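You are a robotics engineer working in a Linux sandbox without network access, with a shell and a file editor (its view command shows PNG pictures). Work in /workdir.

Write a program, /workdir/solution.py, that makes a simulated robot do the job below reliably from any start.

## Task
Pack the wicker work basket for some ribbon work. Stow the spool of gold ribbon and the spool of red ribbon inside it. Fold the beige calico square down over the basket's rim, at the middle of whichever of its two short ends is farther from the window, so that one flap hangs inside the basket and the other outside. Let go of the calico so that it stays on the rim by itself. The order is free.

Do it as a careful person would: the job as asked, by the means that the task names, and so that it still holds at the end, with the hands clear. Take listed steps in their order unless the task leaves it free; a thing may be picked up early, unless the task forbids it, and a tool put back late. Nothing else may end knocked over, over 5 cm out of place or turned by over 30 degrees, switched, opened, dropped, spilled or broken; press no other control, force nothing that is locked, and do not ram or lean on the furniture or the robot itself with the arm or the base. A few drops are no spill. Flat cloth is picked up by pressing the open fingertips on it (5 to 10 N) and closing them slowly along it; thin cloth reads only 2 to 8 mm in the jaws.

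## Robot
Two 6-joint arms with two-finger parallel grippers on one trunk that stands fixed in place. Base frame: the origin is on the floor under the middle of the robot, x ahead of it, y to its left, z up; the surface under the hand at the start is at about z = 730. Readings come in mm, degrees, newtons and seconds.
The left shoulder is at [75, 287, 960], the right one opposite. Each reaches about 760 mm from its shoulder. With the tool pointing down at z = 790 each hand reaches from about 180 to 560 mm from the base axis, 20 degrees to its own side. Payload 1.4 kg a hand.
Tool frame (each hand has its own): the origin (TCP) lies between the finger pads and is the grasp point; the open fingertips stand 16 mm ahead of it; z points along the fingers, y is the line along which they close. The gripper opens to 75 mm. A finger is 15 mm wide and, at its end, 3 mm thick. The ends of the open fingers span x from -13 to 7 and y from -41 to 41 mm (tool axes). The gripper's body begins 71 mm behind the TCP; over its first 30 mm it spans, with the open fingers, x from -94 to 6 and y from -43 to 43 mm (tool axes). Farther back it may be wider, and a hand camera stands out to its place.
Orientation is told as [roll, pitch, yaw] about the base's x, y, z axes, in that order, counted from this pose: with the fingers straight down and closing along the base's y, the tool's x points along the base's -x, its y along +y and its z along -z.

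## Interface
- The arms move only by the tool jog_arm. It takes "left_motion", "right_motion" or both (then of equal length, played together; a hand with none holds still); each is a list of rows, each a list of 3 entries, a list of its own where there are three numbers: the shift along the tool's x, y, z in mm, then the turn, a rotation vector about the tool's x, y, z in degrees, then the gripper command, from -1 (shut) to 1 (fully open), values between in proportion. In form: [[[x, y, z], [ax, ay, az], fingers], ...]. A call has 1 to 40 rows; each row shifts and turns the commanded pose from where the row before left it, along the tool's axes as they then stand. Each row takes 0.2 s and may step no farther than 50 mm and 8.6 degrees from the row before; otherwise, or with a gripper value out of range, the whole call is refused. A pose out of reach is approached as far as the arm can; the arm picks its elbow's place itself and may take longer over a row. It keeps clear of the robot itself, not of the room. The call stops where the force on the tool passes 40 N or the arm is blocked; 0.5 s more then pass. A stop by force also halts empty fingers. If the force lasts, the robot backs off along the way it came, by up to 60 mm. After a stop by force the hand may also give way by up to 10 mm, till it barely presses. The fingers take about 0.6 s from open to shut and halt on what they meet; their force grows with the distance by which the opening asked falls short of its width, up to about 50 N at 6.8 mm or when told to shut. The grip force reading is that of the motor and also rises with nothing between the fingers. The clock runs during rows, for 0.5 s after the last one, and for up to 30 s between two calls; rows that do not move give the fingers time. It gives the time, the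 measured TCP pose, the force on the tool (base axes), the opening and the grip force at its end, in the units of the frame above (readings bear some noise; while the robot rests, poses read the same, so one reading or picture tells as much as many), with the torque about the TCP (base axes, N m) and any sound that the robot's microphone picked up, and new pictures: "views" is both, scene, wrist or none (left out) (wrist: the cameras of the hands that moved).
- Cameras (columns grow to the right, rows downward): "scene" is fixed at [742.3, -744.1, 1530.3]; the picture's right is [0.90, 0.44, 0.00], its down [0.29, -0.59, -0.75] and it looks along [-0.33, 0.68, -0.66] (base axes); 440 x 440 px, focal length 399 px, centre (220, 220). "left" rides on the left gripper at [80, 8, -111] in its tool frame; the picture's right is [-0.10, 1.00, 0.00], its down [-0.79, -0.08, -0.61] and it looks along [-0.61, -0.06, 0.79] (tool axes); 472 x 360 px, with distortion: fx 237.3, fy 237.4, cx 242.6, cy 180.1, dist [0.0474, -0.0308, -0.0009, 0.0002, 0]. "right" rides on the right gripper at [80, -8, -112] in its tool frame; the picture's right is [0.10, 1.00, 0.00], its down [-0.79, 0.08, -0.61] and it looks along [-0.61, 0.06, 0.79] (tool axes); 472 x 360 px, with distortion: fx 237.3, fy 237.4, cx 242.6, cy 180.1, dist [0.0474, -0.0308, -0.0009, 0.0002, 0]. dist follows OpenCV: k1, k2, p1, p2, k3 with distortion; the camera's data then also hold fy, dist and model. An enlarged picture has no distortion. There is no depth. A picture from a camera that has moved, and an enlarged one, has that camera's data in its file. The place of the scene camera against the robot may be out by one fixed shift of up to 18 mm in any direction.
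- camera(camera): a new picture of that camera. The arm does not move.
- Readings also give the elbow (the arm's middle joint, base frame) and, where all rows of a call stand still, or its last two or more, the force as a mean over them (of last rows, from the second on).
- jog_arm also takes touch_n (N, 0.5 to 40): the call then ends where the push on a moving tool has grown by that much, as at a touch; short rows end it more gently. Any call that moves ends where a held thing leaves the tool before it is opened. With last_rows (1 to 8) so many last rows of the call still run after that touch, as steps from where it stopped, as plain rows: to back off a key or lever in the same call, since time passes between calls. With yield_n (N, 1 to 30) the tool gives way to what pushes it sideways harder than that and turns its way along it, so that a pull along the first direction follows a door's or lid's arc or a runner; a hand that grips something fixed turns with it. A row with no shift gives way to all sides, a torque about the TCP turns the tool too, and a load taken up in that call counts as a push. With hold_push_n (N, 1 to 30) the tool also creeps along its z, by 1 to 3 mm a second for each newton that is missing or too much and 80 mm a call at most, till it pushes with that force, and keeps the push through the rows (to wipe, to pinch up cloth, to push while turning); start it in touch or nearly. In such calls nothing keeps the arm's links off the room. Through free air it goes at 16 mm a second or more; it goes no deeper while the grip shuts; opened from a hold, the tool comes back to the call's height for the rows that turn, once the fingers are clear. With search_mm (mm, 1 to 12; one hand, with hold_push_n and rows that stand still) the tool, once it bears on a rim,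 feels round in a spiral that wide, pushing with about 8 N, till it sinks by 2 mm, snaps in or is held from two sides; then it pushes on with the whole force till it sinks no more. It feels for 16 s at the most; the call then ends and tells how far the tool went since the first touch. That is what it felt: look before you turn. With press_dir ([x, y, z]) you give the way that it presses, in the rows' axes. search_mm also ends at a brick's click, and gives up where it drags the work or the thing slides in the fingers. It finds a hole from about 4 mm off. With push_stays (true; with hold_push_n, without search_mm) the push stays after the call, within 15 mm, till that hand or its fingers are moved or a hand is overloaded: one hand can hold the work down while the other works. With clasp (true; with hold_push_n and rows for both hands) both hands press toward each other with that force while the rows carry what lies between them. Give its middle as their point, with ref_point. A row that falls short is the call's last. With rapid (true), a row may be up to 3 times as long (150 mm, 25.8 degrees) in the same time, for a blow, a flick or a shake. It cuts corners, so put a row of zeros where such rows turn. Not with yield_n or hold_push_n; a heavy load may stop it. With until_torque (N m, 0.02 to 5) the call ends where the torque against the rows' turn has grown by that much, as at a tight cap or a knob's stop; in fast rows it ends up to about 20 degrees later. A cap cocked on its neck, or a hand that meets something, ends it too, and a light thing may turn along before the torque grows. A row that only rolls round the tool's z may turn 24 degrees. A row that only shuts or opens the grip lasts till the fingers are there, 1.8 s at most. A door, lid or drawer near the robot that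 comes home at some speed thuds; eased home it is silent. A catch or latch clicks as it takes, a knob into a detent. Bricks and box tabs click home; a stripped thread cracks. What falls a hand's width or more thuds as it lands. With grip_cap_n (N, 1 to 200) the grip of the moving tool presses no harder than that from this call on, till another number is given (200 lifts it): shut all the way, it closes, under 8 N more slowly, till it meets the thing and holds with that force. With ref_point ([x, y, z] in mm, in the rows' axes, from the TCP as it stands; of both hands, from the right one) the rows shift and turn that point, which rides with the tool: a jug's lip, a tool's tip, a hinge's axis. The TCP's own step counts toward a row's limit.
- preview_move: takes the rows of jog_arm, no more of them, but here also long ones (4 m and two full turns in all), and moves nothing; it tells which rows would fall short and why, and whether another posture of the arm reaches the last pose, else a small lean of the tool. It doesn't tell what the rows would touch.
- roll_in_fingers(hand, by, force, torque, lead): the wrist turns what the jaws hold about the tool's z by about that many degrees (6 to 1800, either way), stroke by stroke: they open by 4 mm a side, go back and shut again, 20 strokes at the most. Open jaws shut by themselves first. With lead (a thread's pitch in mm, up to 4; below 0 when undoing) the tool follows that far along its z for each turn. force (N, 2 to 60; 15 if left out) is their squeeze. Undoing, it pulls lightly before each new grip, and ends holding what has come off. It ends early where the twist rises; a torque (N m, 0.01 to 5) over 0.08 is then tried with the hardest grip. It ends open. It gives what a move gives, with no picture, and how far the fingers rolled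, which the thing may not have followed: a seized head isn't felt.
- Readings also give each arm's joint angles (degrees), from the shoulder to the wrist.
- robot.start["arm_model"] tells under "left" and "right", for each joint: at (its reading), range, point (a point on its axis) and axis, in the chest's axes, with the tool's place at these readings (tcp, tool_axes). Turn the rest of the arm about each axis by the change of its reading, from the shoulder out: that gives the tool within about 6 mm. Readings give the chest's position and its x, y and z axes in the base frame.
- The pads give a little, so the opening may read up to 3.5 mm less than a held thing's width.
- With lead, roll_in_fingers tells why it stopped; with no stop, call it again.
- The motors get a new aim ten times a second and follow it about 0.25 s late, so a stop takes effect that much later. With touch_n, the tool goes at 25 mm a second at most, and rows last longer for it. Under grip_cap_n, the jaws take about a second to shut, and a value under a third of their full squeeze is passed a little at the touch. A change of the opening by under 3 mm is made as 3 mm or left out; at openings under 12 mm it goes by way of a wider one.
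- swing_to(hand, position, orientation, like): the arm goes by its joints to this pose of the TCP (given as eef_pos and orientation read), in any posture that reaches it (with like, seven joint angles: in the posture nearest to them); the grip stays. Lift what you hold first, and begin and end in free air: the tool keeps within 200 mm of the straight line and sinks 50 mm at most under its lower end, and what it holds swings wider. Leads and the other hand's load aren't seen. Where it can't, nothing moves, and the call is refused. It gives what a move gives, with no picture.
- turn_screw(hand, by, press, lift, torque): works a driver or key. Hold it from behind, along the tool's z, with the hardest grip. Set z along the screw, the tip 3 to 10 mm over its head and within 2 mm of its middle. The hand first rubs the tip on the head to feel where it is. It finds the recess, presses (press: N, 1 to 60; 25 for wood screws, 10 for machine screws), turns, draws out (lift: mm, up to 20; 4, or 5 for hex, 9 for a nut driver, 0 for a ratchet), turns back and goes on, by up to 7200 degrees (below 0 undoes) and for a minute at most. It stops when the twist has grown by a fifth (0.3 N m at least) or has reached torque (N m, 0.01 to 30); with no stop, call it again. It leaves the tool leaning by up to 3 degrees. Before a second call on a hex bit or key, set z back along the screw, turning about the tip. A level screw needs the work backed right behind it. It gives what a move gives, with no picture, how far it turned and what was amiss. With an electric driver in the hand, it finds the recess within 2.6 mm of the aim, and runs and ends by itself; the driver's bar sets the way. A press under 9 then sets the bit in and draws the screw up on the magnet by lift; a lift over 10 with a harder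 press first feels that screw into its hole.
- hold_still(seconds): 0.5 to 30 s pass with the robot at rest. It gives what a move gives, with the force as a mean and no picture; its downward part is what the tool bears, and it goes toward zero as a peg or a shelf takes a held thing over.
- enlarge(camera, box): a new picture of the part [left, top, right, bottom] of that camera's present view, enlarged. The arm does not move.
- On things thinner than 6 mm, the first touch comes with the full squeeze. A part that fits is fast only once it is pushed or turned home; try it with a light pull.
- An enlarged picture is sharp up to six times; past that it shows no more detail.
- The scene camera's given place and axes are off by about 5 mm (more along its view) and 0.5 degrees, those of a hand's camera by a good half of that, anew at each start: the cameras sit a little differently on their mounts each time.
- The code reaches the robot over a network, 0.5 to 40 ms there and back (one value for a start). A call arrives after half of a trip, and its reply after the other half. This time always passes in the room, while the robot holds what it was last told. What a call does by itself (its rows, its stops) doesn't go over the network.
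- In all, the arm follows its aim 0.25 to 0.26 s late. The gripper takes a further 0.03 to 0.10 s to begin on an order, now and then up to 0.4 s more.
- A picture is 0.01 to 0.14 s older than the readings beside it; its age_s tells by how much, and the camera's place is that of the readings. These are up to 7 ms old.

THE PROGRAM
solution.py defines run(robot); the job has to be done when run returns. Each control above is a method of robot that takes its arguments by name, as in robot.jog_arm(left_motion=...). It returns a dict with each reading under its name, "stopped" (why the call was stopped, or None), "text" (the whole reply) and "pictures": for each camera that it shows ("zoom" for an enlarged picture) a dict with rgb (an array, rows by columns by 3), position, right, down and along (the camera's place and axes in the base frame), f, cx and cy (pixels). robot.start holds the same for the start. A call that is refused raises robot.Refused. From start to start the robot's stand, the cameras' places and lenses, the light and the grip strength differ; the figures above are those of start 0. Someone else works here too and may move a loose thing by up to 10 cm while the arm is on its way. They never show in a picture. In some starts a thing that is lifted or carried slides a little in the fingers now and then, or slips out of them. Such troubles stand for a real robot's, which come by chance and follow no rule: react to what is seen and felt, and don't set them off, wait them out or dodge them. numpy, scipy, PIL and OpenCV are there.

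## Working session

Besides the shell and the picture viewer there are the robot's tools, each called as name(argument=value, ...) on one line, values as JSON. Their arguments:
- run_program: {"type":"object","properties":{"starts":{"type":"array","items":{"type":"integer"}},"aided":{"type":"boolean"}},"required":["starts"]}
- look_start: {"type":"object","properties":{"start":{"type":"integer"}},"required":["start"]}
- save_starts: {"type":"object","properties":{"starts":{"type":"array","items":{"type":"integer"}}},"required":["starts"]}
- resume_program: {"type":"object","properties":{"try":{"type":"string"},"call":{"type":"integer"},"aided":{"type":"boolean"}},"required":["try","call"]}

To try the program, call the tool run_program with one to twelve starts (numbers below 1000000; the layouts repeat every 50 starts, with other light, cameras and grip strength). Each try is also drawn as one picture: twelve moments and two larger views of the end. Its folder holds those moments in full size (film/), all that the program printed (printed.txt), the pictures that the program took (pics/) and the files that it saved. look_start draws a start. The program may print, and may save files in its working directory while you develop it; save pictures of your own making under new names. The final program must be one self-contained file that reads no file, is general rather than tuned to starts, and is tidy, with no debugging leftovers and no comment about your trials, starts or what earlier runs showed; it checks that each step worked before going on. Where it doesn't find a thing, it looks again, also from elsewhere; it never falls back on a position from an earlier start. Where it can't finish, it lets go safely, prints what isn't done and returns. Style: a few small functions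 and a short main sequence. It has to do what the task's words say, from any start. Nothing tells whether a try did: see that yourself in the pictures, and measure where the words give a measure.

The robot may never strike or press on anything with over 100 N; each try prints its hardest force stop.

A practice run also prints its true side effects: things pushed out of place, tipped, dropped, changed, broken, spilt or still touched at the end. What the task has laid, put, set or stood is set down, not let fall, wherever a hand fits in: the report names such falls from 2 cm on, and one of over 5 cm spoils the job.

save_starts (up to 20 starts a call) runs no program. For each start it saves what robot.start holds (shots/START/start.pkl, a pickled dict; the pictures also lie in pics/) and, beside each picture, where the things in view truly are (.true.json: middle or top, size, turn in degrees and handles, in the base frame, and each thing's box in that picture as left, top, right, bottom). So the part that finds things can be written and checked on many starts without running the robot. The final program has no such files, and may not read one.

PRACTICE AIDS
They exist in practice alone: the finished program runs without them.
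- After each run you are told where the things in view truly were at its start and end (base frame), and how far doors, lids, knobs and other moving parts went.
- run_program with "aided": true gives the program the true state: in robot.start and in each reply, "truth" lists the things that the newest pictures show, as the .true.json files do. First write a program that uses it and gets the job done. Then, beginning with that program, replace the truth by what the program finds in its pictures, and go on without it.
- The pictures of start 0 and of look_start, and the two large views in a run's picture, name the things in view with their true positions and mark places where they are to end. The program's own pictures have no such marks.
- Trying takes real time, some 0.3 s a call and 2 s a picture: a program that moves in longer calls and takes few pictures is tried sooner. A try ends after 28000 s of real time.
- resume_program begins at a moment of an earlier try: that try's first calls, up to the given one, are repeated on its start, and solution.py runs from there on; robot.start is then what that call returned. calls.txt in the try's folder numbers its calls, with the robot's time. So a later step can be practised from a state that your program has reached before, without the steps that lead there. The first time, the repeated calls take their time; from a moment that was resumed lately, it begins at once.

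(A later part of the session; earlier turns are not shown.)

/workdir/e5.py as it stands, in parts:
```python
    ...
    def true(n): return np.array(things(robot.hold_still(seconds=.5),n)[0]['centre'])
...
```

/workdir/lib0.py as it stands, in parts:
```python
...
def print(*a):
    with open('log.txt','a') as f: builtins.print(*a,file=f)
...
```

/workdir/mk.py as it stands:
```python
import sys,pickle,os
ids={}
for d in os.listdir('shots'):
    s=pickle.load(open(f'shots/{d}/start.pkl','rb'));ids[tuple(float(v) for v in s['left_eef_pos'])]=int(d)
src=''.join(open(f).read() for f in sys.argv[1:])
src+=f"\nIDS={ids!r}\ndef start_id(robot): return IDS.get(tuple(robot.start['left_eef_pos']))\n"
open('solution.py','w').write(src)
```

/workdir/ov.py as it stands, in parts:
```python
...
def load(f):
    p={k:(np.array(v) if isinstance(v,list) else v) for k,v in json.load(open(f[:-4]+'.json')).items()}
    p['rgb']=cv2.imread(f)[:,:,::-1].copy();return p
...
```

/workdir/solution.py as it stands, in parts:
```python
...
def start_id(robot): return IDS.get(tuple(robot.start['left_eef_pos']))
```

```bash
cd /workdir && cat runs/010_start0/log.txt | tail -40; cat kin.py; cat ov.py; cat mont.py
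```

```text
go[342. 101. 866.] left 5.2 [342.1, 99.2, 870.8] [0.5, -0.2, -89.8] F [2.8, -2.5, 2.0] w 60.1 0.1 q [41.0, 25.7, 0.0, 98.2, 55.6, 90.2, -48.9] None
go[342. 101. 766.] left 6.9 [342.8, 101.2, 766.3] [0.4, -0.2, -90.1] F [-2.0, 2.5, 3.1] w 60.1 0.0 q [40.7, 37.1, 0.0, 107.2, 35.3, 90.2, -49.3] None
go[342. 101. 749.] left 8.2 [341.4, 102.1, 748.6] [-0.4, 0.3, -90.0] F [0.2, -1.0, 2.2] w 60.1 0.1 q [40.7, 40.0, 0.0, 107.2, 33.3, 90.0, -49.3] None
press left 10.4 [341.2, 102.0, 748.4] [-0.4, 0.3, -90.0] F [-2.0, 0.9, 8.8] w 60.1 0.0 q [40.7, 40.1, 0.0, 107.2, 33.3, 90.0, -49.3] None
pinch left 12.9 [346.3, 101.7, 748.1] [1.0, 0.7, -90.0] F [-3.2, 1.6, 9.8] w 2.2 27.3 q [40.8, 40.3, 0.0, 106.9, 32.5, 91.2, -49.2] None
   cloth  [-157.   41.  733.] [[-267, 123, 731], [-255, -30, 731], [-67, -51, 733], [-72, 143, 732]] 0.91 751.0 basket [705.0, 60.0, 775.0] 0.0
go[356. 102. 818.] left 14.7 [349.7, 106.9, 794.4] [-2.3, 0.8, -90.1] F [-1.3, 0.7, -1.6] w 2.1 27.9 q [39.0, 35.8, 0.0, 101.7, 44.8, 89.2, -51.1] None
path[ 599.   60. 1042.] left 21.8 [595.7, 60.0, 1054.9] [54.4, -1.8, -90.1] F [-1.7, 0.5, -0.1] w 2.0 27.9 q [35.0, 38.1, 0.0, 57.9, 34.6, 116.8, -66.7] None
   cloth over [ 48. -11. 979.] [[27, -4, 964], [28, -23, 999], [62, -59, 900], [57, 40, 880]] 0.18 1063.0 basket [705.0, 60.0, 775.0] 0.0
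path[591.  60. 941.] left 24.2 [593.6, 61.6, 942.5] [39.0, 0.6, -90.1] F [-3.7, 3.2, -0.3] w 2.0 27.2 q [33.5, 49.5, 0.0, 53.9, 42.7, 110.6, -63.2] None
   cloth in [ 36.  -8. 862.] [[15, -6, 853], [19, -24, 883], [43, -55, 779], [39, 48, 764]] 0.17 949.0 basket [705.0, 60.0, 775.0] 0.0
path[512.  60. 770.] left 29.7 [508.7, 62.8, 770.8] [19.5, 0.0, -89.6] F [-4.6, 2.5, 0.4] w 2.0 27.1 q [35.6, 55.3, 0.0, 74.7, 34.0, 101.3, -55.5] None
   cloth down [ -8.  -2. 786.] [[-43, 61, 731], [-11, -46, 730], [32, -47, 763], [36, 65, 754]] 0.36 826.0 basket [705.0, 60.0, 775.0] 0.0
 left 30.9 [510.4, 62.0, 771.1] [19.6, -0.1, -89.8] F [-1.9, 1.7, 1.8] w 30.0 0.2 q [35.5, 55.6, 0.0, 74.1, 34.2, 101.2, -55.9] None
path[460.  60. 886.] left 33.4 [459.2, 60.8, 875.1] [9.0, 1.0, -90.0] F [-5.0, 3.9, -1.5] w 30.0 0.0 q [37.4, 46.5, 0.0, 64.1, 62.9, 96.2, -53.0] None
go[405.  60. 900.] left 36.6 [407.0, 59.3, 900.3] [-0.3, -0.3, -0.5] F [7.1, -4.4, -0.1] w 74.8 0.2 q [31.6, 44.6, 0.0, 60.7, 74.3, 89.9, 31.1] None
   cloth free [ -1.  -3. 782.] [[-36, 67, 733], [21, -72, 731], [27, -45, 760], [31, 66, 753]] 0.3 826.0 basket [705.0, 60.0, 775.0] 0.0
path[562.  60. 882.] left 41.0 [560.4, 59.3, 882.6] [27.8, -0.3, -89.2] F [1.5, -1.9, -0.2] w 63.7 0.0 q [34.0, 52.6, 0.0, 56.4, 47.5, 105.2, -58.3] None
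go[562.  60. 812.] left 43.1 [565.7, 59.6, 825.8] [29.2, -0.7, -89.8] F [0.6, -0.9, 1.3] w 63.7 0.0 q [33.7, 55.3, 0.0, 65.1, 34.4, 105.3, -59.3] None
go[562.  60. 812.] left 44.0 [561.3, 61.3, 809.2] [27.8, 0.4, -90.2] F [-5.0, 3.7, 1.0] w 63.7 0.0 q [33.8, 56.9, 0.0, 65.4, 34.2, 105.3, -59.7] None
rim left 47.2 [560.3, 60.0, 807.3] [27.2, 0.4, -90.6] F [-6.5, 3.9, 2.3] w 16.8 17.4 q [33.8, 57.2, 0.0, 65.1, 34.6, 104.8, -59.9] None
path[410.  60. 807.] left 52.8 [411.6, 61.3, 810.6] [28.3, 0.4, -90.5] F [1.6, -1.4, 2.5] w 10.1 20.6 q [46.1, 33.8, 0.0, 107.4, 18.4, 110.0, -48.2] None
go[410.  60. 807.] left 53.5 [411.4, 60.8, 809.9] [28.4, 0.2, -90.2] F [-0.9, 0.6, 3.9] w 10.1 20.1 q [46.2, 33.9, 0.0, 107.5, 18.2, 110.1, -47.8] None
 left 54.9 [410.5, 59.8, 804.7] [28.2, -0.3, -89.4] F [0.8, 0.6, 0.3] w 64.2 0.1 q [46.2, 34.6, 0.0, 107.4, 17.6, 109.9, -46.7] None
go[410.  60. 885.] left 56.6 [409.0, 62.5, 873.2] [27.4, 0.4, -89.3] F [-0.1, 0.5, -2.1] w 64.2 0.1 q [46.1, 27.0, 0.0, 101.3, 32.5, 109.8, -46.7] None
go[349. 162. 903.] left 57.9 [351.4, 157.6, 910.0] [28.4, -0.6, -89.1] F [1.9, -3.6, 0.8] w 64.2 0.0 q [41.1, 0.6, 0.0, 126.2, 31.0, 108.1, -51.4] None
   cloth slid [  7. -12. 780.] [[17, 86, 731], [23, -102, 736], [29, -49, 754], [24, 63, 753]] 0.2 827.0 basket [563.0, 67.0, 775.0] 3.0
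path[420.  67. 882.] left 60.5 [415.3, 69.9, 882.3] [-0.3, 0.3, -90.4] F [-7.7, 6.5, -1.4] w 64.2 0.1 q [37.7, 43.0, 0.0, 67.8, 69.7, 90.1, -52.7] None
go[420.  67. 882.] left 61.5 [420.0, 66.7, 881.1] [-0.1, -0.1, -90.0] F [-8.9, 7.1, -0.8] w 64.2 0.0 q [37.5, 44.1, 0.0, 66.0, 69.9, 89.9, -52.5] None
go[420.  67. 812.] left 63.5 [422.6, 64.5, 815.6] [0.4, -0.5, -90.0] F [0.6, -0.8, 2.5] w 64.2 0.0 q [37.6, 48.0, 0.0, 74.3, 57.1, 89.8, -52.4] None
go[420.  67. 812.] left 64.2 [419.8, 67.1, 811.7] [-0.1, -0.1, -90.0] F [-0.5, -0.2, 2.3] w 64.2 0.1 q [37.5, 48.0, 0.0, 75.3, 56.6, 89.9, -52.4] None
rim left 67.7 [422.1, 67.2, 810.0] [0.4, 0.2, -90.2] F [-4.8, 3.3, 0.2] w 11.8 19.1 q [37.6, 48.4, 0.0, 75.2, 56.2, 90.4, -52.6] None
path[572.  67. 810.] left 71.3 [495.1, 75.4, 800.2] [-3.9, 2.2, -89.4] F [4.1, -2.7, -5.2] w 9.9 18.1 q [31.6, 79.8, 0.0, 16.9, 87.8, 89.8, -57.7] None
go[572.  67. 810.] left 72.0 [507.5, 68.6, 815.6] [-0.4, -0.2, -89.5] F [-3.6, 1.7, -0.8] w 9.8 18.3 q [31.5, 77.6, 0.0, 17.1, 85.5, 89.6, -58.0] None
 left 73.3 [512.3, 65.7, 827.3] [1.1, -1.1, -89.8] F [-0.7, 0.0, 1.0] w 63.6 0.1 q [31.5, 77.2, 0.0, 15.1, 86.1, 89.6, -58.3] None
go[512.  66. 907.] left 74.1 [507.9, 68.4, 828.3] [0.1, -0.5, -89.8] F [-4.2, 1.8, 1.5] w 63.6 0.1 q [31.5, 76.8, 0.0, 15.9, 87.0, 89.6, -58.3] None
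go[448. 168. 858.] left 75.4 [453.6, 167.7, 851.0] [1.2, -0.8, -89.9] F [3.5, -1.8, -2.3] w 63.7 0.8 q [24.0, 38.6, 0.0, 82.4, 57.7, 89.8, -65.9] None
   cloth slid [ 10.  36. 780.] [[48, 109, 731], [3, -57, 742], [28, 1, 747], [73, 87, 778]] 0.23 825.0 basket [574.0, 105.0, 775.0] -4.0
import numpy as np, pickle
from scipy.spatial.transform import Rotation as Rot
from scipy.optimize import least_squares
R0=np.diag([-1.,1,-1])
def ori(r,p,y): return Rot.from_euler('xyz',[r,p,y],degrees=True).as_matrix()@R0
def fk(m,q,chest=np.array([0,0,960.]),links=False):
    R=np.eye(3);t=np.zeros(3);L=[]
    for i in range(7):
        a=np.array(m['axis'][i]);p=np.array(m['point'][i])
        L.append(R@p+t+chest)
        if np.linalg.norm(a)<.5: continue
        Ri=Rot.from_rotvec(a/np.linalg.norm(a)*np.radians(q[i]-m['at'][i])).as_matrix()
        t=t+R@(p-Ri@p);R=R@Ri
    o=R@np.array(m['tcp'])+t+chest,R@np.array(m['tool_axes']).T
    return (o,L) if links else o
def ik(m,p,R,q0=None):
    idx=[0,1,3,4,5,6];rg=np.array(m['range'])[idx]
    q0=np.array(m['at'] if q0 is None else q0)
    def f(x):
        q=np.zeros(7);q[idx]=x
        a,b=fk(m,q)
        return np.r_[a-p,200*Rot.from_matrix(R@b.T).as_rotvec()]
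    r=least_squares(f,np.clip(q0[idx],rg[:,0]+.1,rg[:,1]-.1),bounds=(rg[:,0],rg[:,1]))
    q=np.zeros(7);q[idx]=r.x
    return q,np.linalg.norm(r.fun)
if __name__=='__main__':
    s=pickle.load(open('shots/0/start.pkl','rb'));m=s['arm_model']['left']
    for z in (750,800,850,900):
      for tilt in (0,15,30,40,45,50,55,60,70):
        last=None
        for r in range(400,800,10):
            q,e=ik(m,np.array([60+r,300,z]),ori(0,-tilt,0),last[1] if last else None)
            if e<.5: last=(r,q)
            elif last: break
        print(z,tilt,last[0],last[1].round())
import json,cv2,numpy as np,sys
from mont import mont
def load(f):
    p={k:(np.array(v) if isinstance(v,list) else v) for k,v in json.load(open(f[:-4]+'.json')).items()}
    p['rgb']=cv2.imread(f)[:,:,::-1].copy();return p
def proj(pic,P):
    d=np.atleast_2d(P)-pic['position']
    return np.c_[pic['cx']+pic['f']*(d@pic['right'])/(d@pic['along']),pic['cy']+pic['f']*(d@pic['down'])/(d@pic['along'])]
def draw(im,pic,P,col=(0,255,0),closed=True,k=1):
    P=np.array(P,float)
    if ((P-pic['position'])@pic['along']).min()<5: return
    cv2.polylines(im,[np.int32(proj(pic,P)*k*16)],closed,col,1,cv2.LINE_AA,4)
def circ(c,r):
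    a=np.linspace(0,2*np.pi,40);return np.array(c)+np.c_[r*np.cos(a),r*np.sin(a),0*a]
if __name__=='__main__':
    out=[]
    for n in (1,2,3,6,10,15,18,24,27):
        p=load(f'runs/006_start5/pics/{n:03d}_zoom.png');im=p['rgb'][:,:,::-1].copy()
        for c in ([556,-93,800],[590,15,800],[556,-93,730],[590,15,730]): draw(im,p,circ(c,34.5))
        draw(im,p,np.array([655,160,820])+np.array([[-150,-100,0],[150,-100,0],[150,100,0],[-150,100,0]]))
        draw(im,p,[[254.0, 301.0, 731.0], [256.0, 107.0, 732.0], [453.0, 108.0, 733.0], [451.0, 301.0, 732.0]])
        out.append(im)
    mont(out,'view/a.png',3,1.3)
import sys, cv2, numpy as np
def mont(files, out, cols=4, scale=1.0, labels=None):
    ims=[cv2.imread(f) if isinstance(f,str) else f for f in files]
    h=max(i.shape[0] for i in ims); w=max(i.shape[1] for i in ims)
    rows=(len(ims)+cols-1)//cols
    M=np.zeros((rows*h,cols*w,3),np.uint8)
    for k,i in enumerate(ims):
        i=i.copy()
        if labels: cv2.putText(i,str(labels[k]),(4,16),0,0.55,(0,255,255),2)
        M[k//cols*h:k//cols*h+i.shape[0],k%cols*w:k%cols*w+i.shape[1]]=i
    if scale!=1: M=cv2.resize(M,None,fx=scale,fy=scale,interpolation=cv2.INTER_AREA if scale<1 else cv2.INTER_CUBIC)
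    cv2.imwrite(out,M)
if __name__=='__main__':
    mont(sys.argv[4:],sys.argv[1],int(sys.argv[2]),float(sys.argv[3]),labels=[f.split('/')[-1][:-4] for f in sys.argv[4:]])
```

View /workdir/start0/pics/000_scene.png

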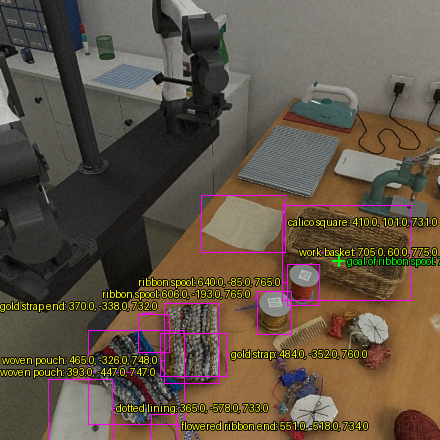

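```bash
cd /workdir && python3 mont.py view/a.png 4 0.9 shots/{0,1,2,3,4,5,6,7,8,9,10,11}/pics/000_scene.png && python3 -c "
import json
for t in json.load(open('shots/0/pics/000_scene.true.json')): print(t)
" | cut -c1-400
```

```text
time_s
things
```

View /workdir/view/a.png

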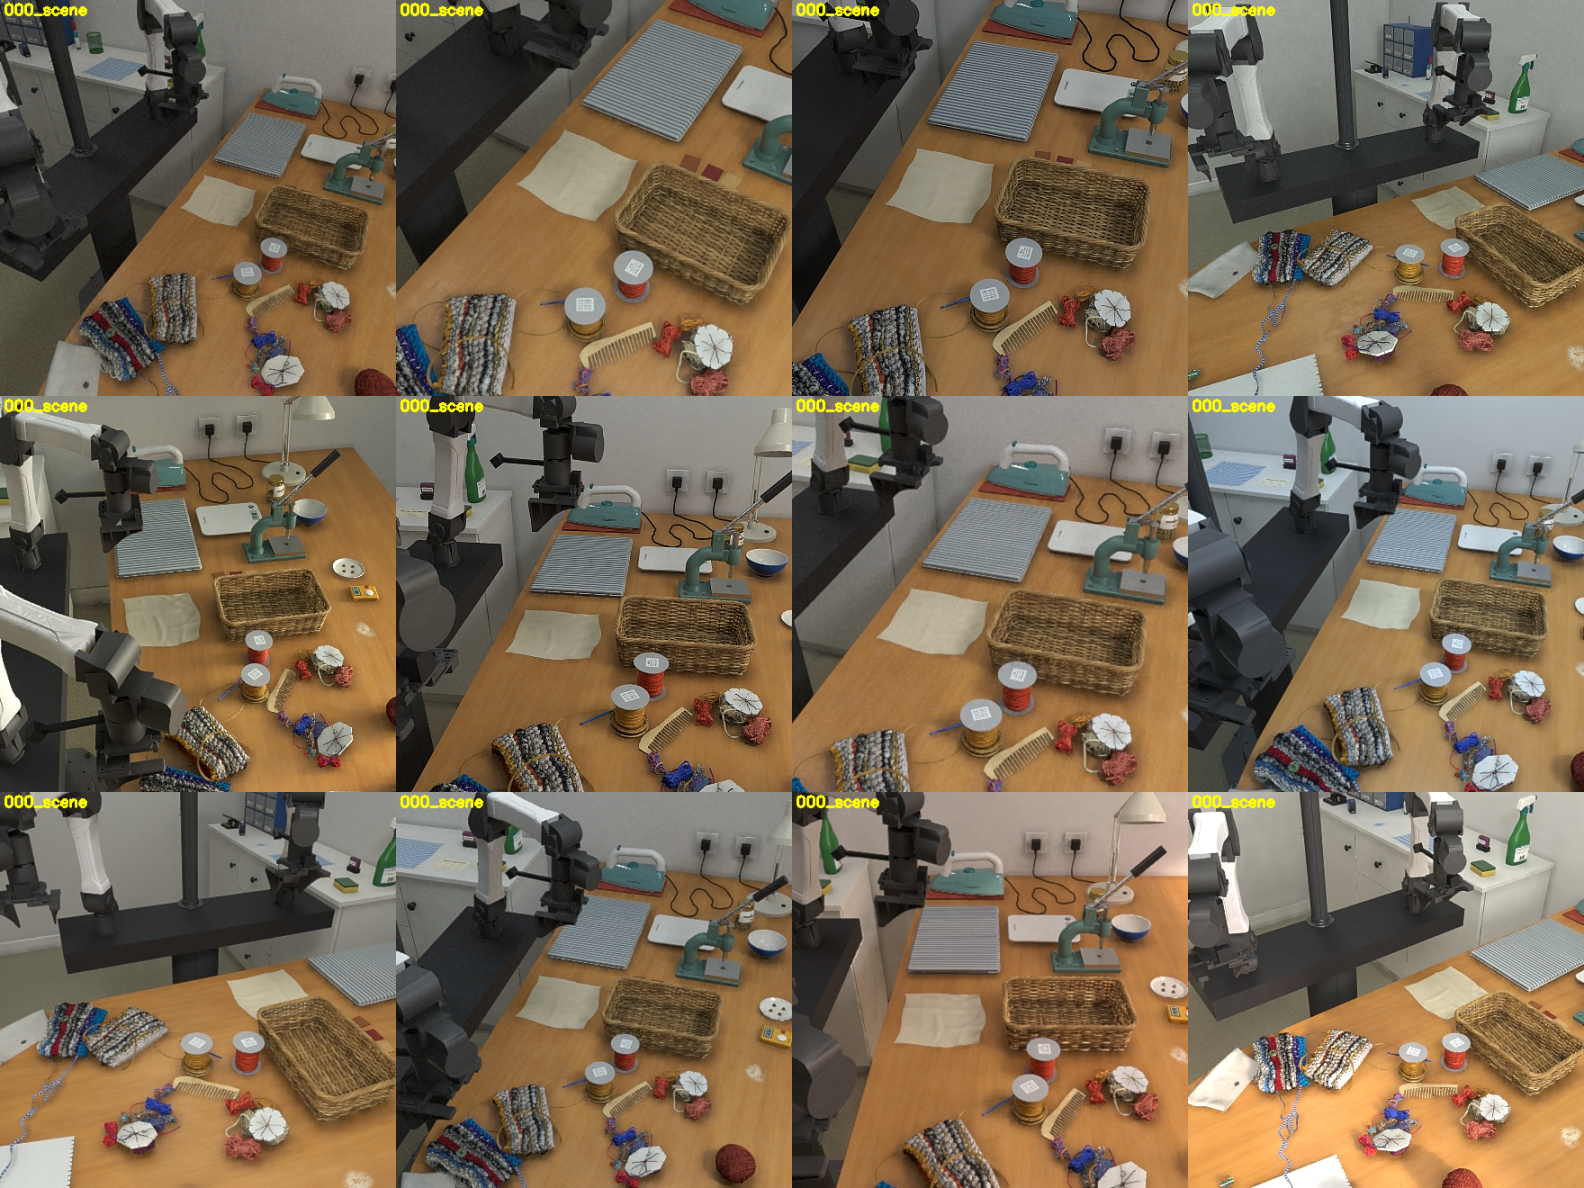

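```bash
cd /workdir && python3 -c "
import json,pickle,numpy as np
s=pickle.load(open('shots/0/start.pkl','rb'))
print(s['arm_model']['left']['range'],s['arm_model']['right']['range']); print(s.keys()); print(s['pictures']['left'].keys(), s['pictures']['scene'].keys())
for t in json.load(open('shots/0/pics/000_scene.true.json'))['things'][:5]: print(t)
S=set()
for i in range(60):
    T=json.load(open(f'shots/{i}/pics/000_scene.true.json'))['things']
    S.add(tuple((t['name'],t['centre'][2],tuple(t['size'])) for t in T if t['name'] in('work basket','ribbon spool')))
print(S)
" | cut -c1-700
```

```text
[[-148.0, 173.0], [-88.0, 118.0], [0.0, 0.0], [2.0, 175.0], [-88.0, 88.0], [2.0, 178.0], [-118.0, 118.0]] [[-148.0, 173.0], [-88.0, 118.0], [0.0, 0.0], [2.0, 175.0], [-88.0, 88.0], [2.0, 178.0], [-118.0, 118.0]]
dict_keys(['stopped', 'text', 'time', 'left_eef_pos', 'left_orientation', 'left_wrist_force', 'left_ft_torque', 'left_gripper_width', 'left_gripper_force', 'left_joint angles', 'left_elbow', 'right_eef_pos', 'right_orientation', 'right_wrist_force', 'right_ft_torque', 'right_gripper_width', 'right_gripper_force', 'right_joint angles', 'right_elbow', 'chest position', 'chest axes', 'pictures', 'arm_model'])
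dict_keys(['position', 'right', 'down', 'along', 'f', 'cx', 'cy', 'fy', 'dist', 'model', 'age_s', 'rgb']) dict_keys(['position', 'right', 'down', 'along', 'f', 'cx', 'cy', 'age_s', 'rgb'])
{'name': 'ribbon spool', 'centre': [606.0, -193.0, 765.0], 'size': [69.0, 69.0, 70.0], 'yaw': 32.0, 'tilt': 0, 'foot_top_z': [730.0, 800.0], 'box': [257, 291, 291, 334]}
{'name': 'work basket', 'centre': [705.0, 60.0, 775.0], 'size': [300.0, 200.0, 90.0], 'yaw': 0.0, 'tilt': 0, 'foot_top_z': [730.0, 820.0], 'box': [282, 205, 411, 300]}
{'name': 'ribbon spool', 'centre': [640.0, -85.0, 765.0], 'size': [69.0, 69.0, 70.0], 'yaw': -90.0, 'tilt': 0, 'foot_top_z': [730.0, 800.0], 'box': [287, 264, 319, 305]}
{'name': 'calico square', 'centre': [410.0, 101.0, 731.0], 'corners': [[503.0, 8.0, 733.0], [501.0, 201.0, 732.0], [304.0, 201.0, 731.0], [306.0, 7.0, 732.0]], 'top_z': 734.0, 'own_corners': [[304.0, 201.0, 731.0], [306.0, 7.0, 732.0], [503.0, 8.0, 733.0], [501.0, 201.0, 732.0]], 'lies_open': 1.0, 'box': [201, 195, 285, 252]}
{'name': 'woven pouch', 'centre': [393.0, -447.0, 747.0], 'corners': [[497.0, -425.0, 738.0], [349.0, -354.0, 739.0], [310.0, -481.0, 748.0], [450.0, -526.0, 748.0]], 'top_z': 771.0, 'box': [88, 330, 184, 424]}
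{(('ribbon spool', 765.0, (69.0, 69.0, 70.0)), ('work basket', 775.0, (300.0, 200.0, 90.0)), ('ribbon spool', 765.0, (69.0, 69.0, 70.0)))}
```

```bash
mkdir -p /workdir/src && cd /workdir && cat > src/head.py <<'EOF'
"""Pack the work basket: hang the calico over its rim and stow the two spools of ribbon."""
import cv2
import numpy as np
from scipy.optimize import least_squares, minimize
from scipy.spatial.transform import Rotation

# Heights and sizes, in mm
TABLE = 730.0
RIM = TABLE + 90
FLOOR = TABLE + 11
BASKET_HALF = np.array([150.0, 100.0])
RIM_LINE = 143.0
SPOOL_RADIUS, SPOOL_HEIGHT = 34.5, 70.0
CALICO = 197.0
JAWS = 75.0

UP = np.array([0.0, 0.0, 1.0])
FINGERS_DOWN = np.diag([-1.0, 1.0, -1.0])


class Trouble(Exception):
    """A step could not be done."""


def heading(degrees):
    """The level unit vector with this bearing."""
    return np.array([np.cos(np.radians(degrees)), np.sin(np.radians(degrees)), 0.0])


def bearing(vector):
    return np.degrees(np.arctan2(vector[1], vector[0]))


def at_height(point, z):
    return np.array([point[0], point[1], z], float)


def apart(a, b):
    """The level distance between two points."""
    return np.hypot(a[0] - b[0], a[1] - b[1])

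EOF
cat > src/arm.py <<'EOF'

# ---------------------------------------------------------------- moving

def attitude(toward, tilt, twist=0.0):
    """Tool axes: the fingers lean from straight down toward a bearing, twisted about themselves."""
    return Rotation.from_euler('ZYZ', [toward, -tilt, twist], degrees=True).as_matrix() @ FINGERS_DOWN


class Arm:
    """One arm, moved through poses (position, axes) of the base frame."""

    def __init__(self, robot, side):
        self.robot, self.side, self.state = robot, side, robot.start
        self.sign = 1 if side == 'left' else -1
        self.shoulder = np.array([60.0, 300.0 * self.sign, 960.0])
        self.opening = JAWS

    @property
    def pos(self):
        return np.array(self.state[self.side + '_eef_pos'])

    @property
    def axes(self):
        angles = self.state[self.side + '_orientation']
        return Rotation.from_euler('xyz', angles, degrees=True).as_matrix() @ FINGERS_DOWN

    @property
    def width(self):
        return self.state[self.side + '_gripper_width']

    def reaches(self, point, axes):
        """Whether the pose leaves the elbow well bent and the wrist short of its stop."""
        wrist = point + axes @ [-44.5, 0, -240.5] - self.shoulder
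        out = np.hypot(wrist[0], wrist[1])
        span = np.hypot(out - 20, wrist[2])
        if span > 488:
            return False
        forearm = np.arctan2(wrist[2], out - 20) - np.arccos((span ** 2 + 252 ** 2 - 264 ** 2) / (2 * 252 * span))
        lean = np.arctan2(axes[:2, 2] @ wrist[:2] / out, -axes[2, 2])
        return np.degrees(forearm - lean) < 8

    def least_tilt(self, point, toward, twist=0.0, tilt=0.0):
        while tilt < 80 and not self.reaches(point, attitude(toward, tilt, twist)):
            tilt += 1
        return tilt

    def pose(self, point, toward, twist=0.0, tilt=0.0):
        """A pose at the point that leans by tilt, or by as much more as the reach needs."""
        axes = attitude(toward, self.least_tilt(point, toward, twist, tilt), twist)
        if not self.reaches(point, axes):
            raise Trouble(f'{np.round(point)} is out of reach of the {self.side} arm')
        return np.array(point, float), axes

    def play(self, steps, **options):
        """Runs (shift, turn, opening) steps; False if they were cut short."""
        rows = [[list(map(float, shift)), list(map(float, turn)), 2 * opening / JAWS - 1]
                for shift, turn, opening in steps]
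        for i in range(0, len(rows), 40):
            self.state = self.robot.jog_arm(**{self.side + '_motion': rows[i:i + 40]}, **options)
            if self.state['stopped']:
                return False
        return True

    def move(self, *poses, step=30.0, **options):
        """Goes along straight lines through the poses."""
        steps, pos, axes = [], self.pos, self.axes
        for goal, goal_axes in poses:
            turn = Rotation.from_matrix(axes.T @ goal_axes).as_rotvec(degrees=True)
            count = int(max(np.linalg.norm(goal - pos) / step, np.linalg.norm(turn) / min(8, step / 3))) + 1
            for _ in range(count):
                steps.append((axes.T @ (goal - pos) / count, turn / count, self.opening))
                axes = axes @ Rotation.from_rotvec(turn / count, degrees=True).as_matrix()
            pos = goal
        return self.play(steps, **options)

    def arrive(self, *poses, step=15.0, within=3.0):
        """Like move, and then takes out what the soft joints have left over."""
        if not self.move(*poses, step=step):
            return False
        for _ in range(3):
            if np.linalg.norm(self.pos - poses[-1][0]) > within and not self.move(poses[-1], step=8):
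                return False
        return True

    def fingers(self, opening, rows=2, **options):
        """Takes the jaws evenly to the opening while the tool stands still."""
        openings = np.linspace(self.opening, opening, rows + 1)[1:]
        self.opening = opening
        return self.play([(np.zeros(3), np.zeros(3), o) for o in [*openings, opening]], **options)

    def park(self, toward=None):
        """Rises and draws back beside the shoulder, with the hand camera turned to the work."""
        if self.pos[2] < RIM + 100:
            back = self.shoulder - self.pos
            self.move((at_height(self.pos + 50 * heading(bearing(back)), RIM + 110), self.axes))
        rest = np.array([270.0, 380.0 * self.sign, 1000.0])
        self.move((rest, attitude(-35 * self.sign if toward is None else toward, 5)), step=45)

    def picture(self):
        """The hand camera's whole view, without distortion."""
        return self.robot.enlarge(camera=self.side, box=[0, 0, 472, 360])['pictures']['zoom']

EOF
cat > src/dev.py <<'EOF'

# ================= dev harness
import pickle, builtins
def log(*a):
    with open('log.txt','a') as f: builtins.print(*a,file=f)
class Spy:
    def __init__(s,robot):
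        s.r=robot;s.start=robot.start;s.Refused=robot.Refused;s.n=0;s.tag='';s.last=robot.start;s.k=0
    def __getattr__(s,name):
        f=getattr(s.r,name)
        def call(**k):
            import sys
            fr=sys._getframe(1);names=[]
            while fr and len(names)<5 and fr.f_code.co_name not in('run','_run'): names.append(fr.f_code.co_name);fr=fr.f_back
            tag='<'.join(n for n in names if n not in('play','<listcomp>','<genexpr>'))
            r=f(**k);s.n+=1;s.last=r
            if name=='jog_arm':
                for h in('left','right'):
                    if h+'_motion' in k:
                        log(s.n,tag,h[0],'t',r['time'],'n',len(k[h+'_motion']),r[h+'_eef_pos'],r[h+'_orientation'],'F',r[h+'_wrist_force'],'w',r[h+'_gripper_width'],r[h+'_gripper_force'],'q',np.int32(r[h+'_joint angles']).tolist(),r['stopped'] or '',[l for l in r['text'].split('\n') if 'sound' in l or 'short' in l] or '')
            for cam,p in (r.get('pictures') or {}).items():
                s.k+=1
                d={a:b for a,b in r.items() if a not in('pictures','text')};d['pic']=p;d['tag']=tag;d['cam']=k.get('camera',cam)
                pickle.dump(d,open(f'p{s.k:03d}.pkl','wb'));log(s.n,'   pic',s.k,d['cam'],tag)
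            return r
        return call
_run=run
def run(robot):
    spy=Spy(robot)
    log('START',start_id(robot))
    try: _run(spy)
    except Exception:
        import traceback;log(traceback.format_exc());raise
EOF
cat > src/aided1.py <<'EOF'

def truth(robot,name):
    robot.camera(camera='scene')
    return [t for t in robot.last['truth'] if t['name']==name]
def scene_zoom(robot,P,half=220):
    pic=robot.start['pictures']['scene'];d=np.array(P)-pic['position'];z=d@pic['along']
    u,v=pic['cx']+pic['f']*(d@pic['right'])/z,pic['cy']+pic['f']*(d@pic['down'])/z;r=half*pic['f']/z
    return robot.enlarge(camera='scene',box=[int(max(0,u-r)),int(max(0,v-r)),int(min(440,u+r)),int(min(440,v+r))])['pictures']['zoom']
def find_basket(robot):
    t=truth(robot,'work basket')[0];scene_zoom(robot,t['centre'],260);log('   basket',t['centre'],t['yaw'])
    return at_height(t['centre'],RIM),t['yaw']
def cloth_report(robot):
    b=truth(robot,'work basket')[0];t=[t for t in robot.last['truth'] if t['name']=='calico square'][0];o=np.array(b['centre'])*[1,1,0]-[143,0,0]
    log('   cloth',t['centre']-o,np.int32(t['own_corners']-o).tolist(),t['lies_open'],t['top_z'],'basket',b['centre'],b['yaw'])
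def pinch(robot,L,yaw,cfg):
    t=truth(robot,'calico square')[0];c=np.array(t['own_corners']);far=c[np.argsort(c[:,0])[2:]].mean(0)
    op=cfg['op']
    p=at_height(far-heading(yaw)*(op/2+8),TABLE+18)
    P=lambda z:L.pose(p+z*UP,yaw,-90)
    L.opening=op;L.move(P(120),step=45);L.picture();L.arrive(P(20));L.picture();L.move(P(2),step=6)
    o=dict(hold_push_n=cfg['push']);
    if cfg.get('y'): L.fingers(op,6,yield_n=cfg['y'],**o)
    L.fingers(op,6,**o);L.fingers(0,cfg['rows'],**o);L.fingers(0,1)
    log('   PINCH',cfg,L.width);L.picture()
    if L.width>.8: L.arrive(P(30));return True
    L.fingers(op);L.arrive(P(100));return False
def drape(robot,L,cfg):
    b,yaw=find_basket(robot);u=heading(yaw);rim=b-RIM_LINE*u
    def tip(a,z):
        q=rim+a*u+z*UP;_,A=L.pose(q+10*UP,yaw,-90,10);return L.pose(q-16*A[:,2],yaw,-90,10)
    L.move(tip(-90,40),tip(-45,75),step=15);scene_zoom(robot,rim,150);cloth_report(robot)
    r=cfg['rad']
    L.arrive(tip(-20,r+5),step=10);scene_zoom(robot,rim,150)
    L.arrive(*[tip(r*np.sin(a),r*np.cos(a)) for a in np.radians([0,30,60,90,120,140])],step=10);scene_zoom(robot,rim,150);cloth_report(robot)
    L.fingers(30);L.move(tip(r,0),tip(r-10,70),step=12);L.opening=JAWS;L.park();scene_zoom(robot,rim,150);L.picture();cloth_report(robot)
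def slide(robot,L,goal,goal_yaw):
    for i in range(3):
        b,yaw=find_basket(robot);p=at_height(b-(RIM_LINE+6)*heading(yaw),RIM-11)
        L.opening=64;L.arrive(L.pose(p+70*UP,yaw,-90),step=35,within=6);L.picture()
        b2,_=find_basket(robot)
        if apart(b,b2)<8: break
    g=goal(b);q=at_height(g-(RIM_LINE+6)*heading(goal_yaw),RIM-11)
    t=max(L.least_tilt(p,yaw,-90),L.least_tilt(q,goal_yaw,-90))
    L.arrive(L.pose(p,yaw,-90,t),step=10);L.fingers(0,grip_cap_n=20)
    log('   RIM',L.width,t)
    L.arrive(L.pose(p+6*UP,yaw,-90,t),L.pose(q+6*UP,goal_yaw,-90,t),L.pose(q,goal_yaw,-90,t),step=9)
    L.fingers(64);L.move((L.pos-70*L.axes[:,2],L.axes),step=15);L.park();cloth_report(robot);return b,yaw
SPOTS=[(15,-28),(-52,28)]
def spot(b,yaw,i): return at_height(b+SPOTS[i][0]*heading(yaw)+SPOTS[i][1]*heading(yaw+90),FLOOR+SPOOL_HEIGHT)
def stow(robot,R,i,cfg):
    def where():
        S=[t for t in truth(robot,'ribbon spool') if t['centre'][2]<770];return at_height(min(S,key=lambda t:t['centre'][1])['centre'],TABLE+SPOOL_HEIGHT)
    for k in range(3):
        s=where();scene_zoom(robot,s,150);a=bearing(s-R.shoulder);u=heading(a);t=R.least_tilt(s+5*u,a,0,32)
        P=lambda d,z:R.pose(s+d*u+z*UP,a,0,t)
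        R.opening=JAWS;R.move(P(-90,90),step=45);R.picture();R.arrive(P(-55,45));R.picture()
        if apart(where(),s)<5: break
    R.arrive(P(-45,-4),step=10);R.picture()
    R.arrive(P(2,-4),step=8);R.picture();R.fingers(0,grip_cap_n=cfg['cap']);R.fingers(0,1)
    z0=R.pos[2];log('   GRIP',R.width,t,[(x['centre'],x['tilt']) for x in truth(robot,'ribbon spool')])
    R.move(P(-12,15),P(-30,115),step=15);R.picture()
    b,yaw=find_basket(robot);q=spot(b,yaw,i);a2=bearing(q-R.shoulder);u2=heading(a2);t2=min(t,36)
    Q=lambda d,z:R.pose(at_height(q+d*u2,z0+11+z),a2,0,t2)
    R.arrive(Q(-15,105),step=20,within=6);R.picture();R.arrive(Q(0,25),step=12);R.arrive(Q(0,-2),step=6);scene_zoom(robot,q,150)
    log('   DOWN',q,[(x['centre'],x['tilt']) for x in truth(robot,'ribbon spool')])
    R.fingers(JAWS);R.move(Q(-25,35),Q(-40,100),step=10);R.picture();R.park()
    log('   LEFT',q,[(x['centre'],x['tilt']) for x in truth(robot,'ribbon spool')])
def run(robot):
    sid=start_id(robot)
    cfg=dict(op=60,push=7,rows=12,rad=45,cap=15,y=[0,3][sid%2])
    L,R=Arm(robot,'left'),Arm(robot,'right')
    L.move((np.array([500,250,1200.]),attitude(0,70)),step=45);L.picture();L.park();R.park();L.picture();R.picture()
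    b,yaw=find_basket(robot);scene_zoom(robot,b-[295,-41,90],180)
    for k in range(3):
        if pinch(robot,L,yaw,cfg): break
        cfg['push']=10
    else: return
    drape(robot,L,cfg)
    def goal(b):
        g=b+[0,15,0]
        while not all(R.reaches(spot(g,0,i),attitude(bearing(spot(g,0,i)-R.shoulder),35)) for i in(0,1)): g=g-[5,0,0]
        return g-[8,0,0]
    home,hy=slide(robot,L,goal,0)
    stow(robot,R,0,cfg);stow(robot,R,1,cfg)
    slide(robot,L,lambda b:home,hy);b,yaw=find_basket(robot);L.picture();R.picture();log('   HOME',b-home,yaw)
EOF
python3 mk.py src/head.py src/arm.py src/aided1.py src/dev.py && python3 -c "import solution"
```

```text
(no output)
```

run_program(starts=[0,3], aided=true)

```text
start 0: the program ran to its end; ended at 62 s after 55 calls; force stops 0; side effects: none; picture: runs/011_start0/film.png
truly, at the start (base frame, mm): ribbon spool middle [606.0, -193.0, 765.0], turned 32.0 degrees; work basket middle [705.0, 60.0, 775.0], turned 0.0 degrees; ribbon spool middle [640.0, -85.0, 765.0], turned -90.0 degrees; calico square middle [410.0, 101.0, 731.0], its own corners [[304.0, 201.0, 731.0], [306.0, 7.0, 732.0], [503.0, 8.0, 733.0], [501.0, 201.0, 732.0]], 100% lying open; woven pouch middle [393.0, -447.0, 747.0]; dotted lining middle [365.0, -578.0, 733.0], its own corners [[267.0, -512.0, 733.0], [368.0, -690.0, 734.0], [453.0, -621.0, 736.0], [373.0, -489.0, 746.0]], 100% lying open; gold strap end middle [370.0, -338.0, 732.0]; gold strap middle [484.0, -352.0, 760.0]; woven pouch middle [465.0, -326.0, 748.0]; flowered ribbon end middle [551.0, -518.0, 734.0]
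truly, at the end (base frame, mm): ribbon spool middle [606.0, -193.0, 765.0], turned 32.0 degrees; work basket middle [705.0, 60.0, 775.0], turned 0.0 degrees; ribbon spool middle [640.0, -85.0, 765.0], turned -90.0 degrees; calico square middle [438.0, 106.0, 731.0], its own corners [[324.0, 198.0, 731.0], [341.0, 4.0, 732.0], [537.0, 20.0, 733.0], [520.0, 212.0, 732.0]], 100% lying open; leather tag middle [605.0, 244.0, 731.0], turned -82.0 degrees; leather tag middle [657.0, 240.0, 731.0], turned -91.0 degrees; leather tag middle [699.0, 236.0, 731.0], turned -100.0 degrees; woven pouch middle [393.0, -447.0, 747.0]; gold strap end middle [370.0, -338.0, 732.0]; crochet hook middle [560.0, -166.0, 732.0], turned -90.0 degrees; gold strap middle [484.0, -352.0, 760.0]; woven pouch middle [465.0, -326.0, 748.0]; gold ribbon middle [527.0, -208.0, 731.0]; dotted lining middle [365.0, -578.0, 733.0], its own corners [[267.0, -512.0, 733.0], [368.0, -690.0, 734.0], [453.0, -621.0, 736.0], [373.0, -489.0, 746.0]], 100% lying open; mustard-yellow yarn hank middle [770.0, -102.0, 737.0], turned -90.0 degrees; weaving comb middle [676.0, -198.0, 732.0], turned -90.0 degrees

start 3: the program ran to its end; ended at 155 s after 156 calls; force stops 0; side effects: none; picture: runs/011_start3/film.png
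truly, at the start (base frame, mm): ribbon spool middle [506.0, -93.0, 765.0], turned 32.0 degrees; work basket middle [605.0, 160.0, 775.0], turned 0.0 degrees; ribbon spool middle [540.0, 15.0, 765.0], turned -90.0 degrees; calico square middle [310.0, 201.0, 731.0], its own corners [[204.0, 301.0, 731.0], [206.0, 107.0, 732.0], [403.0, 108.0, 733.0], [401.0, 301.0, 732.0]], 100% lying open; woven pouch middle [293.0, -347.0, 747.0]; dotted lining middle [265.0, -478.0, 733.0], its own corners [[167.0, -412.0, 733.0], [268.0, -590.0, 734.0], [353.0, -521.0, 736.0], [273.0, -389.0, 746.0]], 100% lying open; gold strap middle [384.0, -252.0, 760.0]; flowered ribbon end middle [451.0, -418.0, 734.0]; gold strap end middle [270.0, -238.0, 732.0]; woven pouch middle [365.0, -226.0, 748.0]; flowered ribbon middle [514.0, -433.0, 734.0]; leather tag middle [505.0, 344.0, 731.0], turned -82.0 degrees; binder clip arm middle [534.0, -584.0, 741.0], turned to -0.0 degrees (shut 0.0, open 34.0); crochet hook middle [460.0, -66.0, 732.0], turned -90.0 degrees; binder clip middle [537.0, -584.0, 735.0], turned -98.0 degrees; gold ribbon middle [427.0, -108.0, 731.0]
truly, at the end (base frame, mm): ribbon spool middle [654.0, 106.0, 774.0], turned 47.0 degrees; work basket middle [587.0, 148.0, 775.0], turned -3.0 degrees; ribbon spool middle [545.0, 179.0, 773.0], turned -72.0 degrees; calico square middle [442.0, 165.0, 784.0], its own corners [[454.0, 229.0, 731.0], [400.0, 119.0, 732.0], [438.0, 164.0, 823.0], [464.0, 232.0, 774.0]], 22% lying open; woven pouch middle [293.0, -347.0, 747.0]; dotted lining middle [265.0, -478.0, 733.0], its own corners [[167.0, -412.0, 733.0], [268.0, -590.0, 734.0], [353.0, -521.0, 736.0], [273.0, -389.0, 746.0]], 100% lying open; gold strap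 middle [384.0, -252.0, 760.0]; gold strap end middle [270.0, -238.0, 732.0]; woven pouch middle [365.0, -226.0, 747.0]; flowered ribbon end middle [451.0, -417.0, 734.0]; pressing board middle [325.0, 590.0, 741.0], turned -90.0 degrees; leather tag middle [505.0, 344.0, 731.0], turned -82.0 degrees; flowered ribbon middle [514.0, -433.0, 734.0]; leather tag middle [557.0, 340.0, 731.0], turned -91.0 degrees; binder clip arm middle [534.0, -584.0, 741.0], turned to -0.0 degrees (shut 0.0, open 34.0); leather tag middle [599.0, 336.0, 731.0], turned -100.0 degrees
truly, parts that move: binder clip arm turns from 0 (shut) to 34 (open) degrees: -0 at the start, -0 to -0 on the way, -0 at the end; eyelet press lever turns from 0 (shut) to 40 (open) degrees: -0 at the start, -0 to -0 on the way, -0 at the end
```

```bash
cd /workdir && grep -v ' pic ' runs/011_start0/log.txt | grep -E 'fingers|PINCH|arrive' | cut -c1-170 | head -24; echo; grep -E '^   |START' runs/011_start3/log.txt | cut -c1-200
```

```text
13 move<arrive<pinch l t 10.8 n 7 [466.8, 101.1, 770.5] [0.2, -0.4, -90.4] F [-4.4, 2.4, 3.0] w 60.1 0.0 q [30, 56, 0, 70, 53, 89, -59]  
14 move<arrive<pinch l t 11.7 n 1 [461.9, 106.3, 764.0] [-0.4, 0.2, -90.1] F [-7.2, 3.9, 1.8] w 60.1 0.0 q [30, 56, 0, 71, 52, 89, -59]  
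15 move<arrive<pinch l t 12.5 n 1 [461.5, 106.6, 764.4] [-0.5, 0.3, -90.1] F [-5.6, 4.4, -0.2] w 60.1 0.0 q [30, 56, 0, 71, 52, 90, -59]  
16 move<arrive<pinch l t 13.2 n 1 [464.2, 105.3, 766.9] [-0.1, 0.2, -90.2] F [-2.0, 1.7, 0.0] w 60.1 0.1 q [30, 56, 0, 71, 52, 90, -59]  
19 fingers<pinch l t 16.3 n 7 [469.4, 101.7, 749.7] [1.1, -0.5, -90.0] F [-3.0, 2.2, 6.1] w 60.1 0.3 q [30, 57, 0, 71, 49, 90, -59]  
20 fingers<pinch l t 20.6 n 13 [472.9, 101.5, 747.8] [2.0, 0.2, -89.8] F [-2.1, -0.5, 8.9] w 0.0 39.3 q [30, 58, 0, 71, 48, 91, -59]  
21 fingers<pinch l t 21.5 n 2 [472.9, 101.5, 747.8] [2.0, 0.2, -89.8] F [-2.1, 1.1, 9.3] w 0.0 39.3 q [30, 58, 0, 71, 48, 91, -59]  
   PINCH {'op': 60, 'push': 7, 'rows': 12, 'rad': 45, 'cap': 15, 'y': 0} 0.0
23 fingers<pinch l t 23.1 n 3 [493.2, 99.1, 751.7] [6.5, -0.3, -89.8] F [1.3, 0.2, 9.4] w 59.7 0.1 q [30, 58, 0, 70, 45, 93, -59]  
24 move<arrive<pinch l t 25.0 n 7 [444.5, 112.5, 809.6] [-6.8, 1.2, -89.9] F [-3.8, 1.3, -2.6] w 60.1 0.0 q [30, 53, 0, 65, 67, 87, -59]  
25 move<arrive<pinch l t 26.8 n 6 [466.0, 101.5, 851.0] [-0.1, -0.8, -90.2] F [9.7, -6.4, -0.9] w 60.1 0.0 q [30, 49, 0, 62, 67, 89, -59]  
26 move<arrive<pinch l t 27.5 n 1 [466.1, 103.2, 851.2] [0.4, -0.2, -89.8] F [6.4, -4.8, 1.7] w 60.1 0.0 q [30, 49, 0, 63, 66, 90, -59]  
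27 move<arrive<pinch l t 28.2 n 1 [462.3, 105.4, 845.8] [-0.1, 0.1, -89.8] F [5.7, -2.5, -0.2] w 60.1 0.0 q [30, 49, 0, 64, 66, 90, -59]  
31 move<arrive<pinch l t 31.0 n 7 [477.0, 107.8, 783.2] [1.8, -1.0, -90.0] F [-0.1, -0.2, 1.7] w 60.1 0.1 q [29, 54, 0, 70, 53, 90, -60]  
32 move<arrive<pinch l t 32.1 n 3 [470.1, 112.1, 768.0] [0.2, 0.0, -90.0] F [-0.2, -1.0, 1.3] w 60.1 0.0 q [29, 55, 0, 71, 52, 90, -60]  
35 fingers<pinch l t 35.4 n 7 [468.0, 112.4, 749.1] [0.1, 0.1, -90.0] F [-4.9, 3.4, 8.9] w 60.1 0.3 q [29, 57, 0, 72, 49, 90, -60]  
36 fingers<pinch l t 38.7 n 13 [468.7, 113.3, 747.7] [0.2, 0.9, -90.0] F [-4.7, 1.0, 12.3] w 0.0 38.5 q [29, 58, 0, 72, 50, 90, -60]  
37 fingers<pinch l t 39.6 n 2 [468.7, 113.3, 747.7] [0.2, 0.9, -90.0] F [-4.2, 0.6, 11.9] w 0.0 38.6 q [29, 58, 0, 72, 50, 90, -60]  
   PINCH {'op': 60, 'push': 10, 'rows': 12, 'rad': 45, 'cap': 15, 'y': 0} 0.0
39 fingers<pinch l t 41.2 n 3 [491.7, 111.4, 751.3] [5.9, 0.9, -90.0] F [-1.6, 1.3, 10.2] w 59.7 0.0 q [29, 57, 0, 71, 45, 93, -60]  
40 move<arrive<pinch l t 43.2 n 7 [448.2, 116.9, 806.2] [-7.3, 0.5, -90.1] F [-4.8, 3.3, -1.3] w 60.1 0.1 q [29, 54, 0, 65, 66, 86, -61]  
41 move<arrive<pinch l t 45.1 n 6 [470.5, 111.8, 848.1] [-0.3, -0.5, -89.8] F [8.2, -4.4, -1.0] w 60.1 0.1 q [29, 50, 0, 62, 67, 89, -60]  
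45 move<arrive<pinch l t 48.0 n 8 [483.8, 113.4, 775.1] [0.9, -0.5, -89.7] F [-0.7, -0.9, 2.1] w 60.1 0.1 q [28, 57, 0, 66, 54, 90, -61]  
46 move<arrive<pinch l t 48.7 n 1 [480.9, 115.3, 767.1] [0.1, 0.0, -90.1] F [-6.9, 3.5, 1.7] w 60.1 0.1 q [28, 58, 0, 67, 54, 90, -61]  

START 3
   basket [605.0, 160.0, 775.0] 0.0
   PINCH {'op': 60, 'push': 7, 'rows': 12, 'rad': 45, 'cap': 15, 'y': 3} 1.6
   basket [605.0, 160.0, 775.0] 0.0
   cloth [-47.   5. 817.] [[-18, 66, 731], [-98, -62, 731], [-26, 6, 828], [13, 21, 851]] 0.29 901.0 basket [605.0, 160.0, 775.0] 0.0
   cloth [ -4.  16. 788.] [[2, 62, 731], [-54, -34, 731], [-1, 16, 822], [16, 76, 770]] 0.24 829.0 basket [605.0, 160.0, 775.0] 0.0
   cloth [ -2.  20. 786.] [[12, 70, 731], [-46, -30, 732], [-3, 19, 822], [18, 80, 769]] 0.24 826.0 basket [594.0, 157.0, 775.0] -1.0
   basket [594.0, 157.0, 775.0] -1.0
   basket [594.0, 157.0, 775.0] -1.0
   RIM 17.6 0.0
   cloth [ -3.  19. 785.] [[16, 74, 731], [-18, -39, 732], [-5, 19, 824], [18, 82, 776]] 0.2 827.0 basket [424.0, 180.0, 775.0] -2.0
   GRIP 67.5 32 [([509.0, -96.0, 765.0], 0), ([540.0, 15.0, 765.0], 0)]
   basket [424.0, 180.0, 775.0] -2.0
   DOWN [438.0136765  151.49356439 811.        ] [([454.0, 146.0, 774.0], 2), ([540.0, 15.0, 765.0], 0)]
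   LEFT [438.0136765  151.49356439 811.        ] [([446.0, 143.0, 774.0], 2), ([540.0, 15.0, 765.0], 0)]
   GRIP 67.1 32 [([446.0, 143.0, 774.0], 2), ([548.0, 12.0, 765.0], 0)]
   basket [423.0, 178.0, 775.0] -3.0
   DOWN [372.53667097 208.6830967  811.        ] [([446.0, 143.0, 774.0], 2), ([381.0, 208.0, 773.0], 0)]
   LEFT [372.53667097 208.6830967  811.        ] [([446.0, 143.0, 774.0], 2), ([381.0, 209.0, 773.0], 0)]
   basket [423.0, 178.0, 775.0] -3.0
   basket [423.0, 178.0, 775.0] -3.0
   RIM 16.8 0.0
   cloth [ -2.  17. 784.] [[10, 81, 731], [-44, -29, 732], [-6, 16, 823], [20, 84, 774]] 0.22 827.0 basket [587.0, 148.0, 775.0] -3.0
   basket [587.0, 148.0, 775.0] -3.0
   HOME [-7. -9.  0.] -3.0
```

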